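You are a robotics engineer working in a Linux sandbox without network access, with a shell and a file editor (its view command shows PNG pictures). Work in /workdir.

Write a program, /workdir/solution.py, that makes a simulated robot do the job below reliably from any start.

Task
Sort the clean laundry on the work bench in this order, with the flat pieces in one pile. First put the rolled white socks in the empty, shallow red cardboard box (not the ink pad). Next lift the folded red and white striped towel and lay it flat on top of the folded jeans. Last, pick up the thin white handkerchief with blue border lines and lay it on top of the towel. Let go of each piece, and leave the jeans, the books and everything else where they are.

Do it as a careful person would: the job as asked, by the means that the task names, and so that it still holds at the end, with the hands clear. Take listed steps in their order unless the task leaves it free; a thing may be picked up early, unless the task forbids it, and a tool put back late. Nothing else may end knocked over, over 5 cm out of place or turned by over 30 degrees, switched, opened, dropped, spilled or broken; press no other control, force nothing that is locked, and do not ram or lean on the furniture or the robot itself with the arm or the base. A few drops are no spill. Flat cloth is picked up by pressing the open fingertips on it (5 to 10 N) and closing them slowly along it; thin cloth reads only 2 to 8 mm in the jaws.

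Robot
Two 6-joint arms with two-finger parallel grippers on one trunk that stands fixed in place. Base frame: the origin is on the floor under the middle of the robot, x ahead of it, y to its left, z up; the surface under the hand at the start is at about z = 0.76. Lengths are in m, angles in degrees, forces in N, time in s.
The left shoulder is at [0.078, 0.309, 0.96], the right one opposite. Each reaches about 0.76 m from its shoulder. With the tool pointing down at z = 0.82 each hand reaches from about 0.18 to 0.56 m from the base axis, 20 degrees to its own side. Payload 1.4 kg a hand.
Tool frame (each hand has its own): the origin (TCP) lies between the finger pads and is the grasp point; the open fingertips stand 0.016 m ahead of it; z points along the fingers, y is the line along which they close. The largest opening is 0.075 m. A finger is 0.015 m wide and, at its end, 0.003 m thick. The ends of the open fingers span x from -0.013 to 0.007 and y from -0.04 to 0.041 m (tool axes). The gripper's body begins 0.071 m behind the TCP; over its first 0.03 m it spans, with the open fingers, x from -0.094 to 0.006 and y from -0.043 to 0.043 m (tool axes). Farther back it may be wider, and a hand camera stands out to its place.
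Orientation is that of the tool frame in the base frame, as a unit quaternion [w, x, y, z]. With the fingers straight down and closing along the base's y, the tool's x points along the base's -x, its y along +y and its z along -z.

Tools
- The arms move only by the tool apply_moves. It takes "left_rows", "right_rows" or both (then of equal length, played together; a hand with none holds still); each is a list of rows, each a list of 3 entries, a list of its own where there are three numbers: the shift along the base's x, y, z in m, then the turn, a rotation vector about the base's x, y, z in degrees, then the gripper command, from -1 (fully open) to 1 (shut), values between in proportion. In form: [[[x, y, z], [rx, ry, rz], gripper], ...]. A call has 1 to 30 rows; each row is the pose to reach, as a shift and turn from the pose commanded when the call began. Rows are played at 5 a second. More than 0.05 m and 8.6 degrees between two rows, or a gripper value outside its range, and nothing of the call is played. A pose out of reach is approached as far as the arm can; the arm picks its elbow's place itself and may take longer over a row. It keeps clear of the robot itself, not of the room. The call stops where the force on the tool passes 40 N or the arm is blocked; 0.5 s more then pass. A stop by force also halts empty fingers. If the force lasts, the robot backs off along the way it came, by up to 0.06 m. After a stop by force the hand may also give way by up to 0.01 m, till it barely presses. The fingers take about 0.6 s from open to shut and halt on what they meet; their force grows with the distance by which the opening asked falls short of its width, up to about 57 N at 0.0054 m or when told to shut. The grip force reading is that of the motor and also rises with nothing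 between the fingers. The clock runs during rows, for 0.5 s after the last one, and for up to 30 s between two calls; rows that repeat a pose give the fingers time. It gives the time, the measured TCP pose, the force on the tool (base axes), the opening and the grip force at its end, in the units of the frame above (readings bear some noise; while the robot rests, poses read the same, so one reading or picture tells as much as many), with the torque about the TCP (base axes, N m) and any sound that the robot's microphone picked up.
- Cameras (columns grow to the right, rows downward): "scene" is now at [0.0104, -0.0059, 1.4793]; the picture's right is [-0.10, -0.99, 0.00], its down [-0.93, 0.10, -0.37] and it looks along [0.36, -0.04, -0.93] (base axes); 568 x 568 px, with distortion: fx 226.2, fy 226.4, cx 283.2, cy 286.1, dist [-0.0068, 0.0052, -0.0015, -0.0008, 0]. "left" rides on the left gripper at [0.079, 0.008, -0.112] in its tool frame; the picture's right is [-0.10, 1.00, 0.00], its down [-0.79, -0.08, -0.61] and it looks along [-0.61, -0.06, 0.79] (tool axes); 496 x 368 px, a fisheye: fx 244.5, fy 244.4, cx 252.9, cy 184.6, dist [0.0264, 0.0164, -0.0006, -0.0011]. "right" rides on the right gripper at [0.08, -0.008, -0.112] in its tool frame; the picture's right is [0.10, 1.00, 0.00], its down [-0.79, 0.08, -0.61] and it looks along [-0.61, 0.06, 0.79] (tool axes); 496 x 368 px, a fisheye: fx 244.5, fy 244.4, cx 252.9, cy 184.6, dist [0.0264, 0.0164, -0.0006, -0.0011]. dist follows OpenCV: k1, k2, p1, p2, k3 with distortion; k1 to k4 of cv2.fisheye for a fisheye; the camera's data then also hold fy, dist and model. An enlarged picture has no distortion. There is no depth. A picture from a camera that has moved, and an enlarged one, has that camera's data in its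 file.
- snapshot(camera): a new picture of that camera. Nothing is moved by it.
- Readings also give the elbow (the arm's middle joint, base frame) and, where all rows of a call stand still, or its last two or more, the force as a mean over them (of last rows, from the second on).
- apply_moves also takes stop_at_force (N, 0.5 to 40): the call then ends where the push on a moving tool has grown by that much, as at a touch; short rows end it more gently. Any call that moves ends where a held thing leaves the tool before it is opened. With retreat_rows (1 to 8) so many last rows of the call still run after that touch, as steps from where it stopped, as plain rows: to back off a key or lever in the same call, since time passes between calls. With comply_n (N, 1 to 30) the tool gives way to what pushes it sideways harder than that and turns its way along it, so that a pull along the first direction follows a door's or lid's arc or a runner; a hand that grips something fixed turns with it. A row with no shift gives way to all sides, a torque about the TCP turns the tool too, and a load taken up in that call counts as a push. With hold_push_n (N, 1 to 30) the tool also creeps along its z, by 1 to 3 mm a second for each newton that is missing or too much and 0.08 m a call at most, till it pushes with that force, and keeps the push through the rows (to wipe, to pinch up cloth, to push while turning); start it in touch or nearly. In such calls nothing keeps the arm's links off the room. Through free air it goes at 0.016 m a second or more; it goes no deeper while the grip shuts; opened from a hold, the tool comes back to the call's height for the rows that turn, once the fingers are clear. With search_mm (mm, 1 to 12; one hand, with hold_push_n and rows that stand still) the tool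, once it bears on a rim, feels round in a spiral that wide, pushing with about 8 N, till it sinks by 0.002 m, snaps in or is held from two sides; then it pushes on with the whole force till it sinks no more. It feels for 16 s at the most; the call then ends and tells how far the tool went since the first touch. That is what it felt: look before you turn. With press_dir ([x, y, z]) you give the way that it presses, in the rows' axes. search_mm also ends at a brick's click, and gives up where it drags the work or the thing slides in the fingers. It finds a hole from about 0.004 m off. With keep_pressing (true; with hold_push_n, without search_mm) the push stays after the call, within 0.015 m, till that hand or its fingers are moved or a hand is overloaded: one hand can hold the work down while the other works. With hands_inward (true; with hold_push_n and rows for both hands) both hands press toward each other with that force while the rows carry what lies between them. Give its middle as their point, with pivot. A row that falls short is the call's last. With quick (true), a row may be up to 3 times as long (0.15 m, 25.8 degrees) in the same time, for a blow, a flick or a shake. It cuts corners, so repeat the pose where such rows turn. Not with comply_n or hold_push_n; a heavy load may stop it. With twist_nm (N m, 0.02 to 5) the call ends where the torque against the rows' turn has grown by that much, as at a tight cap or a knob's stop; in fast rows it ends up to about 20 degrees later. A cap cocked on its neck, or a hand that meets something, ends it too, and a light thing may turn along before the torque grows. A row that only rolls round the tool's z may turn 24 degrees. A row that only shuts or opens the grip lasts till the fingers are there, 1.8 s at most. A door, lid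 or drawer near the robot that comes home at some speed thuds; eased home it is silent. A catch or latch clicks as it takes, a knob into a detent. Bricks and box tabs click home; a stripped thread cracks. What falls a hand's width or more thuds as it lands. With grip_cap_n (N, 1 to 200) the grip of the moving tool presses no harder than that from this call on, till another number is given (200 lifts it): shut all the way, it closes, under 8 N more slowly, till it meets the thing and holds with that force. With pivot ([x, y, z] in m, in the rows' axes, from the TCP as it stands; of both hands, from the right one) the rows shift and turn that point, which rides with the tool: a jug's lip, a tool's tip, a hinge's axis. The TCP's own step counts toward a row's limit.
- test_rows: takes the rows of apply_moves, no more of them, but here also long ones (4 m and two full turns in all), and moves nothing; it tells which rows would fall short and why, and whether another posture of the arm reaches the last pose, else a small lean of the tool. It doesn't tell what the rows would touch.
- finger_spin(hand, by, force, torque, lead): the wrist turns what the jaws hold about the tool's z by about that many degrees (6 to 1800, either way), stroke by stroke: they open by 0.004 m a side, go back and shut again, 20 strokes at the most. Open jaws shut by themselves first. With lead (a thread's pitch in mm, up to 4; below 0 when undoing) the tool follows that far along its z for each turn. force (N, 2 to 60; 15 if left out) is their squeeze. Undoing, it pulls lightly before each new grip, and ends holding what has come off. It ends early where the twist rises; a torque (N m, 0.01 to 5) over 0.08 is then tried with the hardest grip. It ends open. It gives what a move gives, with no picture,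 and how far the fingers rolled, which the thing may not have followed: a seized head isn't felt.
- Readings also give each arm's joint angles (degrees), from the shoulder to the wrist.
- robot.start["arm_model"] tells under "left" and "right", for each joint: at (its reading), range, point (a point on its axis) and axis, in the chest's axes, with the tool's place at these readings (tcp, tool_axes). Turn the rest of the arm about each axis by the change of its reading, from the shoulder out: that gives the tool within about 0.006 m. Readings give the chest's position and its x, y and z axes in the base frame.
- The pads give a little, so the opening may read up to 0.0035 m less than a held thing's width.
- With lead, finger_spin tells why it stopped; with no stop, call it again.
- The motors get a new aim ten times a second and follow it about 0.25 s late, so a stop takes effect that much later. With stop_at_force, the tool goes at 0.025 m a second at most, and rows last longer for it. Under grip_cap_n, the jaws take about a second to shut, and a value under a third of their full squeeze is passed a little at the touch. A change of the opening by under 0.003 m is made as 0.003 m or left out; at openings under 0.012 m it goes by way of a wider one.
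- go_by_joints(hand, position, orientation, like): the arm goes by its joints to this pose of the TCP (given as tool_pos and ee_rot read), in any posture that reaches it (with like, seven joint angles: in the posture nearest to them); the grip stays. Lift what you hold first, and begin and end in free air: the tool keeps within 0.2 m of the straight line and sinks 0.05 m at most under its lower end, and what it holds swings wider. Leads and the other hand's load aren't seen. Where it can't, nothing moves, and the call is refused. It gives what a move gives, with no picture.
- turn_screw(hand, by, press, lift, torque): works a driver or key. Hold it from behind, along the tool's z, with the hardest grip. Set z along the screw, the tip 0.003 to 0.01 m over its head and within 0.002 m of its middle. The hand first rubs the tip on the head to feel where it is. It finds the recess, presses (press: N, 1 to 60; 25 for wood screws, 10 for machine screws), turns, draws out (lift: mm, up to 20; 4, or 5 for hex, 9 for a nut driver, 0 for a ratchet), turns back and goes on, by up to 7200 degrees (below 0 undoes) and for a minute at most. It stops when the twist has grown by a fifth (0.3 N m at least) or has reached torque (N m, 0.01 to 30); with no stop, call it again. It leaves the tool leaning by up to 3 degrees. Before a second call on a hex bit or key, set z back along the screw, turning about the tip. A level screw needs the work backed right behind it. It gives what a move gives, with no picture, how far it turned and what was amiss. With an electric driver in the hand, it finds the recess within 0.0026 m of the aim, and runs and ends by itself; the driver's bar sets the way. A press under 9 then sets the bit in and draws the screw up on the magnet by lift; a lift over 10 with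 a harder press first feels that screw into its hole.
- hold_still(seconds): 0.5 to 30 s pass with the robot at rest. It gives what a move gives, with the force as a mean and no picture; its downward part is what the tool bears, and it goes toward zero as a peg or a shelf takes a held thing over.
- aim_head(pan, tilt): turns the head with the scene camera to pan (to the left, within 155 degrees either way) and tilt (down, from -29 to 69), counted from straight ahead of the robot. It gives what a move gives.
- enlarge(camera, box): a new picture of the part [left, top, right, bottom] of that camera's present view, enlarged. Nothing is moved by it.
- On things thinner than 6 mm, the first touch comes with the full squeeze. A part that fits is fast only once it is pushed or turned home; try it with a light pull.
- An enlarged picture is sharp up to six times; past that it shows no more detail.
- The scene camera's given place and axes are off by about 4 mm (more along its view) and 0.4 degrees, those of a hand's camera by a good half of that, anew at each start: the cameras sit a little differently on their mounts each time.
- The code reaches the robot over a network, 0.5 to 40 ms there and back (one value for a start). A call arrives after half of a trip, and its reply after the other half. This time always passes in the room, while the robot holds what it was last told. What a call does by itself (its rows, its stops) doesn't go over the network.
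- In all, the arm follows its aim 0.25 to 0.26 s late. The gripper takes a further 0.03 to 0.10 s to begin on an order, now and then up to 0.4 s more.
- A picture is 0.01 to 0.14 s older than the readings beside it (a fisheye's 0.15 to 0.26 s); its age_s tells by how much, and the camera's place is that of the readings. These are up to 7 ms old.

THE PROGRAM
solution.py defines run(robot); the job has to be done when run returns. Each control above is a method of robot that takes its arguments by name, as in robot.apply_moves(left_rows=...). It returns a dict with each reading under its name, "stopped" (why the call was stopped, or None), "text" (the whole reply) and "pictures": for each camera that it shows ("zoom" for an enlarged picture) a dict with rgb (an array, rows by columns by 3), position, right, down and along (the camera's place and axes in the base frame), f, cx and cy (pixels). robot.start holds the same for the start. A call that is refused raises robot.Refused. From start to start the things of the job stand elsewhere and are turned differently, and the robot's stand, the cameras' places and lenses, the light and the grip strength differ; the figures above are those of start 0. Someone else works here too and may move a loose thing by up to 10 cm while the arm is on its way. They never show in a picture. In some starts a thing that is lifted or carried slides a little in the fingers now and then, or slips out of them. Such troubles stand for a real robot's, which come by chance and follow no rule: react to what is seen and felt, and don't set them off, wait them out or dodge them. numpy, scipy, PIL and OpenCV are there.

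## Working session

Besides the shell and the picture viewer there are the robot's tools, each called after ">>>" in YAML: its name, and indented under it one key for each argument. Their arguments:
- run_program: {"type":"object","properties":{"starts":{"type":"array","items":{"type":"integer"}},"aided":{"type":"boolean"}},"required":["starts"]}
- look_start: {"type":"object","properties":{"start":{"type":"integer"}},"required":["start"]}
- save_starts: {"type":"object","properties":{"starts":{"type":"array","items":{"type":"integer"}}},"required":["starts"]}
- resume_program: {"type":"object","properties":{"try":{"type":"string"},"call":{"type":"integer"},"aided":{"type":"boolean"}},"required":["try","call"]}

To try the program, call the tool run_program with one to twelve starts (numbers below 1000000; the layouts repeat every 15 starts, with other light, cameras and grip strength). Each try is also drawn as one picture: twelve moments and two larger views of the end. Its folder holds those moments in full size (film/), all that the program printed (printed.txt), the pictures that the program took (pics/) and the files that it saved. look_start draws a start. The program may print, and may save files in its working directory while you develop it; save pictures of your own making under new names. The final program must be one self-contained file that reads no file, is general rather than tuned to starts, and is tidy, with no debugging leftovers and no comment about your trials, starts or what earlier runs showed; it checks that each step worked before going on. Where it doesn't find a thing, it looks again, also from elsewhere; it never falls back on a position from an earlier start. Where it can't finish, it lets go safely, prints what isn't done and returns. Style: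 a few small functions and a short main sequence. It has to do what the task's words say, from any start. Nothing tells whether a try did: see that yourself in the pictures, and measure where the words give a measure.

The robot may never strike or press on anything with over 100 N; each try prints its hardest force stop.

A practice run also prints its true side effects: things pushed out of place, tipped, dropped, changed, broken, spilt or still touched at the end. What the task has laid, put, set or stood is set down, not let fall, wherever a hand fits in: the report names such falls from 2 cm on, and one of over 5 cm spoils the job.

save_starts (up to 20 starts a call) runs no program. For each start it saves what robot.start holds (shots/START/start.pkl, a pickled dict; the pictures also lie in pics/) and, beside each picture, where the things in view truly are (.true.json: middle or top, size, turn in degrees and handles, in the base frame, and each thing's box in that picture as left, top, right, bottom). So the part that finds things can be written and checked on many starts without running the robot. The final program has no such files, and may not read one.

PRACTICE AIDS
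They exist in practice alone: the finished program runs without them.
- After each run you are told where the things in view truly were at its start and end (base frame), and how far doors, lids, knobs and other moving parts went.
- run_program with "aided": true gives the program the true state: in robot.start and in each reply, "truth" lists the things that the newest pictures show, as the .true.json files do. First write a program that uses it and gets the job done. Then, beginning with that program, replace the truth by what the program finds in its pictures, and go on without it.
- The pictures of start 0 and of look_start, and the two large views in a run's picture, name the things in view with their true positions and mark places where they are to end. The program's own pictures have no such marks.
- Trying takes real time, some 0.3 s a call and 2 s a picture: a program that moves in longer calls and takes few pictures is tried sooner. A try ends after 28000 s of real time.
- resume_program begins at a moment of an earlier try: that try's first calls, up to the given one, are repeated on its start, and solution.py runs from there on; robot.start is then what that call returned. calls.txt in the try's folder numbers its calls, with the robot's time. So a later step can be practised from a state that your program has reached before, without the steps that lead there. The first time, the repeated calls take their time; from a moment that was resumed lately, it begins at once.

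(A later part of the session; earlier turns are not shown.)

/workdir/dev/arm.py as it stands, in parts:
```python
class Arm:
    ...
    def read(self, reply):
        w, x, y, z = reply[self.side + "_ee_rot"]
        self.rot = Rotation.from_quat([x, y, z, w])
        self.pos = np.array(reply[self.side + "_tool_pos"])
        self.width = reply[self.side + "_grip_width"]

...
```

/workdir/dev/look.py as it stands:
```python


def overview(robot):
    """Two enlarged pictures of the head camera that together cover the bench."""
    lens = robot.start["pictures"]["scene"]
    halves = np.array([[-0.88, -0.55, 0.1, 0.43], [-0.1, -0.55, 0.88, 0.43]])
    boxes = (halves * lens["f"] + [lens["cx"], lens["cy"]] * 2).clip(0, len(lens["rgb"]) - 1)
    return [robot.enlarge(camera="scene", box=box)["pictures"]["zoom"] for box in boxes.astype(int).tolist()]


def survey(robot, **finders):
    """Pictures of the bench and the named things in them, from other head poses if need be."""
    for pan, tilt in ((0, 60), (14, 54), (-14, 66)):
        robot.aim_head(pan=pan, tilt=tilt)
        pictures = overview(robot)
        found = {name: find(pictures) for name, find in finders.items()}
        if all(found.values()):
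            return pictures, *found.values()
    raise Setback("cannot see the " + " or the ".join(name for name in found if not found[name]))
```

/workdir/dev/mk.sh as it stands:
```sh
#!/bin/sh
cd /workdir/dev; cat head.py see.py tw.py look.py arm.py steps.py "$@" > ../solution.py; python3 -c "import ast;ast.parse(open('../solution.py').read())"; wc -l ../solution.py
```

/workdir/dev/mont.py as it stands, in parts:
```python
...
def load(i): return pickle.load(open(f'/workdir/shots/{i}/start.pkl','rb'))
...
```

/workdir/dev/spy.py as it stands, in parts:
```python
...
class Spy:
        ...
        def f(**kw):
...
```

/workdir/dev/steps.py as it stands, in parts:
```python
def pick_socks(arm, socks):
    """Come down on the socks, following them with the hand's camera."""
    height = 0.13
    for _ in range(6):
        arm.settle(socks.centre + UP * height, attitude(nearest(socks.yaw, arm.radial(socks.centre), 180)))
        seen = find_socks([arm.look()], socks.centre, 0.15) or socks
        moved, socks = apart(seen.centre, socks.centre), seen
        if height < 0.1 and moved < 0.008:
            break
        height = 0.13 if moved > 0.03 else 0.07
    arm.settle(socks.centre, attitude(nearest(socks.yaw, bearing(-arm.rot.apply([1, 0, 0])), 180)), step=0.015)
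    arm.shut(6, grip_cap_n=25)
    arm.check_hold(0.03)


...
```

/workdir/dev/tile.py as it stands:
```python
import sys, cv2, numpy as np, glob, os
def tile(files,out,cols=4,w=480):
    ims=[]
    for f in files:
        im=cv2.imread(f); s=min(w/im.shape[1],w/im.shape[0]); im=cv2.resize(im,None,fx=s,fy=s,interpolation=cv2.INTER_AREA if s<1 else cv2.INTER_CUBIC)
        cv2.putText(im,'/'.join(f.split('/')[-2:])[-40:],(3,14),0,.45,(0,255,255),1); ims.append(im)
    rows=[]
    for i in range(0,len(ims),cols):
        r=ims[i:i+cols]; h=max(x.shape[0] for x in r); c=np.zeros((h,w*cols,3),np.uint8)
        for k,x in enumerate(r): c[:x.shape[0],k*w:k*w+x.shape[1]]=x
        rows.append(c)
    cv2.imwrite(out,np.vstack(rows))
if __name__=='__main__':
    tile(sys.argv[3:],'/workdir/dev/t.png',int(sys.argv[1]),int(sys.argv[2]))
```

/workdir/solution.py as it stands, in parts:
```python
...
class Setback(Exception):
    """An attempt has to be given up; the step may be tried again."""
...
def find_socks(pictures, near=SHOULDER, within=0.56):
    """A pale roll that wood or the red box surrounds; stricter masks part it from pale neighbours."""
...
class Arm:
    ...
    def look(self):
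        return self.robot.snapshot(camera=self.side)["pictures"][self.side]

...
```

```bash
cd /workdir/runs; sed -n '1,/DROP carry/p' 033_start77/log.txt | cut -c1-140 | grep -v '   pic' | head -120
```

```text
t=2.5 l n=10 d=[-0.044  0.425  0.033] g=-1.0 -> [0.22 0.5  1.02] F[-1.8, -4.6, -3.9] w=0.075 q[-50, -3, 0, 98, 74, 87, -15]
t=4.5 r n=7 d=[-0.099 -0.267  0.034] g=-1.0 -> [ 0.219 -0.497  1.021] F[-3.1, 5.1, -3.4] w=0.075 q[-50, -4, 0, 98, 74, 86, -15]
      TRUE 01_zoom_socks rolled socks [0.428, 0.284, 0.79] -115.0 0 
      TRUE 01_zoom_socks red box [0.414, 0.122, 0.764] -7.0  
      TRUE 01_zoom_socks folded tea towel [0.494, -0.467, 0.858] -91.0 0 
      TRUE 01_zoom_socks folded jeans [0.533, -0.17, 0.776] -96.0 0 
      TRUE 01_zoom_socks handkerchief [0.705, 0.15, 0.779]   1.0
    find_socks (array([0.427, 0.29 , 0.79 ]), 65, 0.112, 0.063)
    find_box (array([0.411, 0.124, 0.786]), 83, 0.17, 0.117)
t=8.2 l n=9 d=[ 0.206 -0.209 -0.1  ] g=-1.0 -> [0.427 0.291 0.922] F[0.0, 1.0, -0.4] w=0.075 q[-4, 25, 0, 86, 67, 90, 60]
    find_socks (array([0.433, 0.287, 0.79 ]), 67, 0.103, 0.059)
t=9.2 l n=2 d=[ 0.006 -0.004 -0.062] g=-1.0 -> [0.433 0.289 0.865] F[0.1, 1.0, 1.7] w=0.075 q[-4, 30, 0, 92, 56, 90, 62]
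t=10.0 l n=1 d=[-0.001 -0.002 -0.005] g=-1.0 -> [0.433 0.287 0.86 ] F[-0.2, -0.2, 1.4] w=0.075 q[-4, 30, 0, 93, 56, 90, 62]
      TRUE 04_left_socks rolled socks [0.362, 0.383, 0.791] -114.0 24 
    find_socks None
t=11.6 l n=5 d=[-0.    -0.001 -0.07 ] g=-1.0 -> [0.435 0.286 0.787] F[-1.2, 0.2, 3.2] w=0.075 q[-3, 38, 0, 99, 42, 90, 62]
t=12.3 l n=1 d=[-0.002  0.     0.003] g=-1.0 -> [0.43  0.286 0.786] F[2.2, 0.3, -1.0] w=0.075 q[-3, 38, 0, 99, 42, 89, 62]
t=17.0 l n=6 d=[0. 0. 0.] g=1.0 -> [0.431 0.285 0.786] F[2.8, 0.4, 0.1] w=0.0 q[-3, 38, 0, 99, 42, 89, 62]
t=18.8 l n=6 d=[-0.02   0.001  0.194] g=1.0 -> [0.409 0.285 0.974] F[-2.7, -0.7, -3.9] w=0.0 q[-4, 22, 0, 79, 80, 89, 62]
t=20.7 l n=7 d=[-0.189  0.215  0.046] g=-1.0 -> [0.218 0.5   1.022] F[0.5, -2.0, -3.3] w=0.075 q[-51, -3, 0, 97, 75, 86, -16]
      TRUE 05_zoom_socks rolled socks [0.374, 0.378, 0.79] -114.0 0 
    find_socks (array([0.372, 0.384, 0.79 ]), 66, 0.116, 0.061)
    find_box (array([0.411, 0.124, 0.786]), 84, 0.17, 0.117)
t=23.9 l n=7 d=[ 0.153 -0.116 -0.102] g=-1.0 -> [0.37  0.384 0.925] F[-4.5, -1.1, -0.7] w=0.075 q[-20, 17, 0, 96, 65, 90, 45]
t=24.6 l n=1 d=[ 0.002  0.    -0.005] g=-1.0 -> [0.372 0.384 0.921] F[-1.8, -0.6, -0.4] w=0.075 q[-20, 18, 0, 96, 65, 90, 45]
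    find_socks (array([0.377, 0.385, 0.79 ]), 67, 0.104, 0.059)
t=25.6 l n=2 d=[ 0.004  0.001 -0.061] g=-1.0 -> [0.381 0.388 0.864] F[0.8, 0.0, 1.5] w=0.075 q[-20, 23, 0, 102, 52, 89, 46]
t=26.4 l n=1 d=[-0.005 -0.002 -0.003] g=-1.0 -> [0.377 0.384 0.858] F[0.6, 1.1, 2.7] w=0.075 q[-20, 23, 0, 104, 52, 89, 46]
    find_socks (array([0.377, 0.387, 0.79 ]), 67, 0.109, 0.059)
t=28.0 l n=5 d=[ 0.001  0.003 -0.068] g=-1.0 -> [0.378 0.387 0.791] F[0.6, 0.9, 3.4] w=0.075 q[-20, 31, 0, 109, 38, 89, 46]
t=31.5 l n=6 d=[0. 0. 0.] g=1.0 -> [0.378 0.387 0.791] F[0.6, 0.2, 1.7] w=0.0415 q[-20, 31, 0, 109, 38, 89, 46]
t=32.6 l n=3 d=[0.    0.    0.055] g=1.0 -> [0.372 0.384 0.836] F[-3.5, -1.8, -1.5] w=0.0415 q[-20, 26, 0, 105, 49, 89, 46]
t=37.9 l n=24 d=[ 0.038 -0.26   0.003] g=1.0 -> [0.413 0.127 0.846] F[-7.2, 3.6, -0.5] w=0.0415 q[31, 36, 0, 87, 56, 89, -64]
t=38.7 l n=1 d=[-0.002 -0.002 -0.007] g=1.0 -> [0.414 0.122 0.841] F[2.5, -1.3, 1.8] w=0.0415 q[32, 36, 0, 88, 54, 89, -64]
      TRUE 09_zoom_socks rolled socks [0.417, 0.131, 0.838] 82.0 1 
    find_box (array([0.409, 0.125, 0.786]), 84, 0.17, 0.115)
t=40.4 l n=5 d=[-0.003  0.002 -0.049] g=1.0 -> [0.411 0.123 0.797] F[1.5, -0.7, 3.1] w=0.0415 q[32, 40, 0, 93, 46, 90, -63]
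t=41.1 l n=1 d=[-0.     0.001 -0.004] g=1.0 -> [0.411 0.124 0.797] F[-4.2, 1.5, 4.4] w=0.0415 q[32, 40, 0, 93, 46, 90, -63]
t=43.2 l n=4 d=[0. 0. 0.] g=-0.9 -> [0.411 0.124 0.797] F[0.6, 0.4, 0.1] w=0.0713 q[32, 40, 0, 93, 46, 90, -63]
t=44.5 l n=4 d=[0.  0.  0.1] g=-0.9 -> [0.406 0.128 0.877] F[5.8, -2.6, -0.7] w=0.0713 q[32, 33, 0, 84, 63, 90, -64]
t=45.7 l n=3 d=[-0.018  0.009  0.103] g=-0.9 -> [0.391 0.136 0.981] F[-0.3, 1.5, -1.9] w=0.0713 q[32, 27, 0, 70, 84, 90, -63]
t=50.0 l n=19 d=[-0.171  0.364  0.039] g=-1.0 -> [0.218 0.498 1.026] F[-2.5, -3.5, -3.4] w=0.0744 q[-50, -5, 0, 98, 74, 87, -15]
      TRUE 11_zoom_socks rolled socks [0.413, 0.134, 0.794] 82.0 0 
    find_socks (array([0.42 , 0.138, 0.79 ]), 82, 0.099, 0.062)
    find_box (array([0.411, 0.124, 0.786]), 84, 0.17, 0.117)
    find_towel (array([ 0.492, -0.457,  0.858]), 87, 0.162, 0.161)
    find_jeans (array([ 0.527, -0.166,  0.792]), 172, 0.34, 0.255)
t=54.5 r n=7 d=[ 0.141  0.047 -0.021] g=-1.0 -> [ 0.359 -0.455  0.998] F[-0.6, -2.3, 1.8] w=0.075 q[-47, -7, 0, 121, 29, 46, 2]
t=56.7 r n=7 d=[ 0.017 -0.034 -0.046] g=0.6 -> [ 0.378 -0.485  0.954] F[-0.3, 1.2, 1.8] w=0.0155 q[-56, 27, 0, 104, 42, 15, 4]
t=57.6 r n=1 d=[-0.001 -0.004 -0.002] g=0.6 -> [ 0.377 -0.489  0.951] F[-0.3, 7.1, 0.5] w=0.0155 q[-56, 29, 0, 103, 43, 15, 3]
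    towel_offset [-0.002 -0.026 -0.003]
t=59.5 r n=4 d=[-0.002 -0.027 -0.092] g=-0.8 -> [ 0.375 -0.516  0.861] F[0.4, 8.5, 2.8] w=0.0673 q[-59, 46, 0, 97, 42, 15, -6]
t=60.8 r n=4 d=[ 0.042  0.027 -0.001] g=-0.8 -> [ 0.416 -0.491  0.856] F[1.1, -5.1, -1.7] w=0.0673 q[-52, 43, 0, 107, 8, 15, 21]
t=61.5 r n=1 d=[0.001 0.003 0.004] g=-0.8 -> [ 0.418 -0.488  0.86 ] F[0.6, -3.6, -2.9] w=0.0673 q[-51, 42, 0, 107, 9, 15, 21]
t=64.3 r n=6 d=[0. 0. 0.] g=1.0 -> [ 0.42  -0.488  0.879] F[1.9, 2.2, 2.4] w=0.0102 q[-51, 41, 0, 107, 8, 11, 21]
t=65.8 r n=5 d=[0.   0.   0.06] g=1.0 -> [ 0.416 -0.485  0.915] F[0.6, 0.6, -2.7] w=0.0102 q[-51, 34, 0, 106, 20, 16, 20]
   test ['every row is in reach']
t=68.9 r n=13 d=[0.042 0.32  0.   ] g=1.0 -> [ 0.454 -0.168  0.915] F[-1.6, -0.9, -1.5] w=0.0102 q[12, 9, 0, 154, -51, 88, 87]
t=69.9 r n=2 d=[ 0.004  0.003 -0.015] g=1.0 -> [ 0.463 -0.166  0.902] F[-0.2, -0.6, -3.7] w=0.0099 q[12, 7, 0, 145, -31, 88, 89]
t=70.6 r n=1 d=[-0.005  0.001 -0.017] g=1.0 -> [ 0.463 -0.164  0.899] F[-0.3, -1.2, 3.0] w=0.0099 q[12, 9, 0, 146, -34, 89, 89]
t=73.8 r n=12 d=[-0.004 -0.001 -0.089] g=1.0 -> [ 0.472 -0.158  0.837] F[-2.4, -1.1, 1.9] w=0.0211 q[12, 30, 0, 148, -62, 87, 89]
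t=75.5 r n=4 d=[0. 0. 0.] g=-0.0 -> [ 0.469 -0.159  0.829] F[-2.4, 0.0, 4.1] w=0.0375 q[12, 31, 0, 148, -61, 88, 89]
t=77.5 r n=7 d=[-0.052 -0.016  0.008] g=-0.0 -> [ 0.42  -0.174  0.829] F[3.7, 2.4, 1.8] w=0.0378 q[12, 20, 0, 157, -54, 89, 89]
t=79.2 r n=6 d=[0.    0.    0.171] g=-0.0 -> [ 0.404 -0.182  0.974] F[1.2, -0.9, -4.1] w=0.0378 q[20, -11, 0, 127, 21, 106, 58]
t=81.5 r n=9 d=[-0.184 -0.318  0.046] g=-1.0 -> [ 0.219 -0.495  1.024] F[-2.2, 3.0, -3.8] w=0.075 q[-51, -5, 0, 98, 74, 85, -15]
      TRUE 16_zoom_towel folded tea towel [0.547, -0.176, 0.8] -110.0 0 
    find_towel (array([ 0.541, -0.171,  0.8  ]), 160, 0.16, 0.152)
    find_jeans (array([ 0.527, -0.166,  0.792]), 172, 0.34, 0.255)
    find_hankie (array([0.68 , 0.149, 0.809]), 0, 0.246, 0.24)
    find_hankie (array([0.71 , 0.156, 0.778]), 180, 0.258, 0.25)
t=88.1 l n=17 d=[ 0.413 -0.405 -0.094] g=-1.0 -> [0.633 0.097 0.936] F[-13.8, 2.8, -2.7] w=0.0744 q[15, 51, 0, 49, 36, 69, -20]
t=89.4 l n=4 d=[-0.001 -0.005 -0.109] g=-1.0 -> [0.634 0.092 0.833] F[-6.2, 2.5, 1.7] w=0.0744 q[18, 59, 0, 54, 27, 77, -24]
t=90.1 l n=1 d=[-0.002  0.001 -0.006] g=-1.0 -> [0.634 0.092 0.827] F[8.4, -0.9, 0.0] w=0.0744 q[18, 59, 0, 56, 26, 77, -24]
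t=91.7 l n=5 d=[ 0.     0.    -0.024] g=-1.0 -> [0.633 0.09  0.804] F[-2.4, 0.7, 2.8] w=0.0744 q[18, 61, 0, 58, 22, 77, -24]
t=93.0 l n=4 d=[ 0.     0.    -0.023] g=-1.0 -> [0.641 0.087 0.801] F[-2.4, 1.1, 6.5] w=0.0744 q[18, 61, 0, 59, 18, 77, -24]
t=101.4 l n=10 d=[0. 0. 0.] g=1.0 -> [0.642 0.086 0.797] F[-0.7, 0.6, 4.6] w=0.0019 q[18, 62, 0, 59, 17, 77, -24]
t=102.9 l n=5 d=[-0.01   0.007  0.073] g=1.0 -> [0.617 0.098 0.831] F[-6.5, 1.6, -2.3] w=0.0019 q[16, 59, 0, 53, 34, 72, -23]
t=105.1 l n=8 d=[ 0.014 -0.004  0.128] g=1.0 -> [0.635 0.092 0.96 ] F[1.5, -0.3, -1.3] w=0.0019 q[15, 51, 0, 45, 39, 68, -20]
t=106.8 l n=6 d=[-0.004  0.003  0.092] g=1.0 -> [0.631 0.095 1.047] F[-5.6, -0.2, -4.9] w=0.0019 q[13, 41, 0, 50, 33, 63, -16]
DROP carry_cloth
```

```bash
cd /workdir/dev; cat ev6.py; cat > ev7.py <<'E'
import glob,pickle,cv2,numpy as np
from multiprocessing import Pool
ns={}
exec(open('head.py').read()+open('see.py').read(),ns)
def one(f):
    p=pickle.load(open(f,'rb')); p['rgb']=cv2.imread(f[:-3]+'png')[...,::-1]
    st=p.get('state')
    if not st or st['left_grip_width']<.07: return None
    pos=np.array(st['left_tool_pos'])
    t=ns['find_socks']([p],pos,.15)
    tr=[x for x in p.get('truth') or [] if x['name']=='rolled socks']
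    return f,pos,None if t is None else tuple(t.centre),tr[0]['centre'] if tr else None
R=[r for r in Pool(4).map(one,sorted(glob.glob('../runs/*/*_left_socks.pkl'))) if r]
print(len(R))
for r in R:
    if r[2] is None: print(r)
E
python3 ev7.py
```

```text
from ev4 import *
np.set_printoptions(precision=3,suppress=True)
def one(fs):
    ps=[pic(f) for f in fs]; tr=T(ps).get('rolled socks'); return fs[0][14:],find_socks(ps),tr,ps[0].get('state')
if __name__=='__main__':
    old={f:o for f,_,_,o in pickle.load(open('cands.pkl','rb'))}
    with Pool(4) as p: R=p.map(one,[s for s in sets() if s[0][14:17]>=(sys.argv[1:] or ['0'])[0]])
    E={'left':[],'zoom':[]}
    for f,t,tr,st in R:
        if st and .02<st.get('left_grip_width',1)<.06: continue
        if t is None: print('NONE',f); continue
        if tr:
            e=(t.centre-tr['centre'])[:2]; E['left' if 'left' in f else 'zoom'].append([*spin([*e,0],-tr['yaw'])[:2]*1e3,nearest(t.yaw-tr['yaw'],0,180)])
            if np.hypot(*e)>.02: print('ERR',f,e)
        o=old.get(f)
        if o is not None and apart(o,t.centre)>.005: print('DIFF',f,o[:2],t.centre[:2],round(t.yaw),tr and tr['centre'])
    for k in E:
        if E[k]: print(k,len(E[k]),np.std(E[k],0),np.percentile(np.abs(E[k]),95,axis=0))
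153
('../runs/019_start75/05_left_socks.pkl', array([0.3452, 0.6712, 0.8595]), None, None)
('../runs/019_start75/09_left_socks.pkl', array([0.4742, 0.5296, 0.863 ]), None, None)
('../runs/019_start82/05_left_socks.pkl', array([0.4441, 0.5358, 0.8587]), None, None)
('../runs/033_start77/04_left_socks.pkl', array([0.4329, 0.2873, 0.8595]), None, [0.362, 0.383, 0.791])
```

```bash
cd /workdir/runs; for d in 019_start75 019_start82; do head -42 $d/log.txt | grep -E 'find_socks|pic.*left|n=6 d=\[0. 0. 0' | cut -c1-120; echo; done; python3 ../dev/tile.py 4 320 019_start75/05_left_socks.png 019_start75/09_left_socks.png 019_start82/05_left_socks.png 033_start77/04_left_socks.png
```

```text
    find_socks (array([0.378, 0.407, 0.79 ]), 41, 0.119, 0.059)
   pic 03_left_socks
    find_socks (array([0.376, 0.392, 0.79 ]), 39, 0.101, 0.06)
   pic 04_left_socks
    find_socks (array([0.345, 0.671, 0.79 ]), 0, 0.116, 0.056)
   pic 05_left_socks
    find_socks (array([0.338, 0.421, 0.79 ]), 90, 0.128, 0.07)
   pic 06_left_socks
    find_socks None
    find_socks (array([0.503, 0.551, 0.79 ]), 6, 0.106, 0.06)
   pic 09_left_socks
    find_socks None
    find_socks None
t=27.1 l n=6 d=[0. 0. 0.] g=1.0 -> [0.481 0.536 0.836] F[-0.4, -0.7, 1.1] w=0.0006 q[-28, 75, 0, 16, 87, 89, -13]

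    find_socks (array([0.327, 0.375, 0.79 ]), 75, 0.112, 0.059)
   pic 03_left_socks
    find_socks (array([0.318, 0.363, 0.79 ]), 75, 0.102, 0.059)
   pic 04_left_socks
    find_socks (array([0.446, 0.535, 0.79 ]), 60, 0.102, 0.062)
   pic 05_left_socks
    find_socks None
    find_socks (array([0.327, 0.374, 0.79 ]), 76, 0.114, 0.059)
   pic 08_left_socks
    find_socks (array([0.324, 0.369, 0.79 ]), 75, 0.108, 0.059)
t=21.3 l n=6 d=[0. 0. 0.] g=1.0 -> [0.325 0.37  0.789] F[-0.7, -0.8, 0.8] w=0.0406 q[-22, 21, 0, 126, 31, 89, 53]
    find_socks (array([0.365, 0.218, 0.79 ]), 93, 0.098, 0.067)
```

View /workdir/dev/t.png

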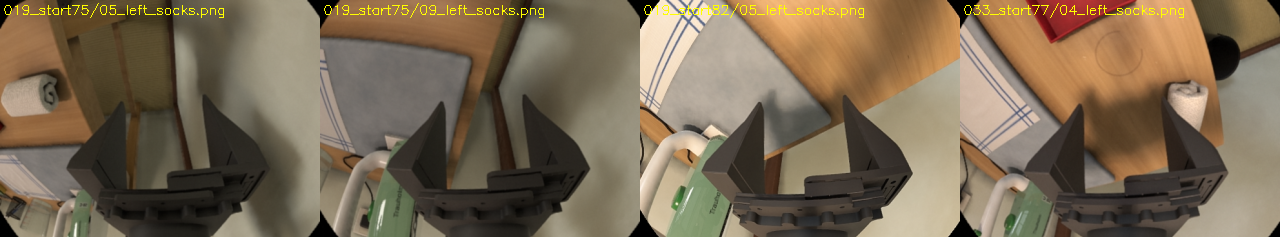

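```bash
cd /workdir/dev; python3 - <<'E'
s=open('steps.py').read()
s=s.replace('''        seen = find_socks([arm.look()], socks.centre, 0.15) or socks
''','''        seen = find_socks([arm.look()], socks.centre, 0.15)
        if not seen:
            raise Setback("the socks are not where they were seen")
''')
open('steps.py','w').write(s)
E
sh mk.sh; python3 -m pyflakes ../solution.py 2>&1 | head; awk 'length>120' ../solution.py; grep -nE 'open\(|pickle|imwrite|truth|DROP' ../solution.py
```

```text
529 ../solution.py
python3.13: No module named pyflakes
```

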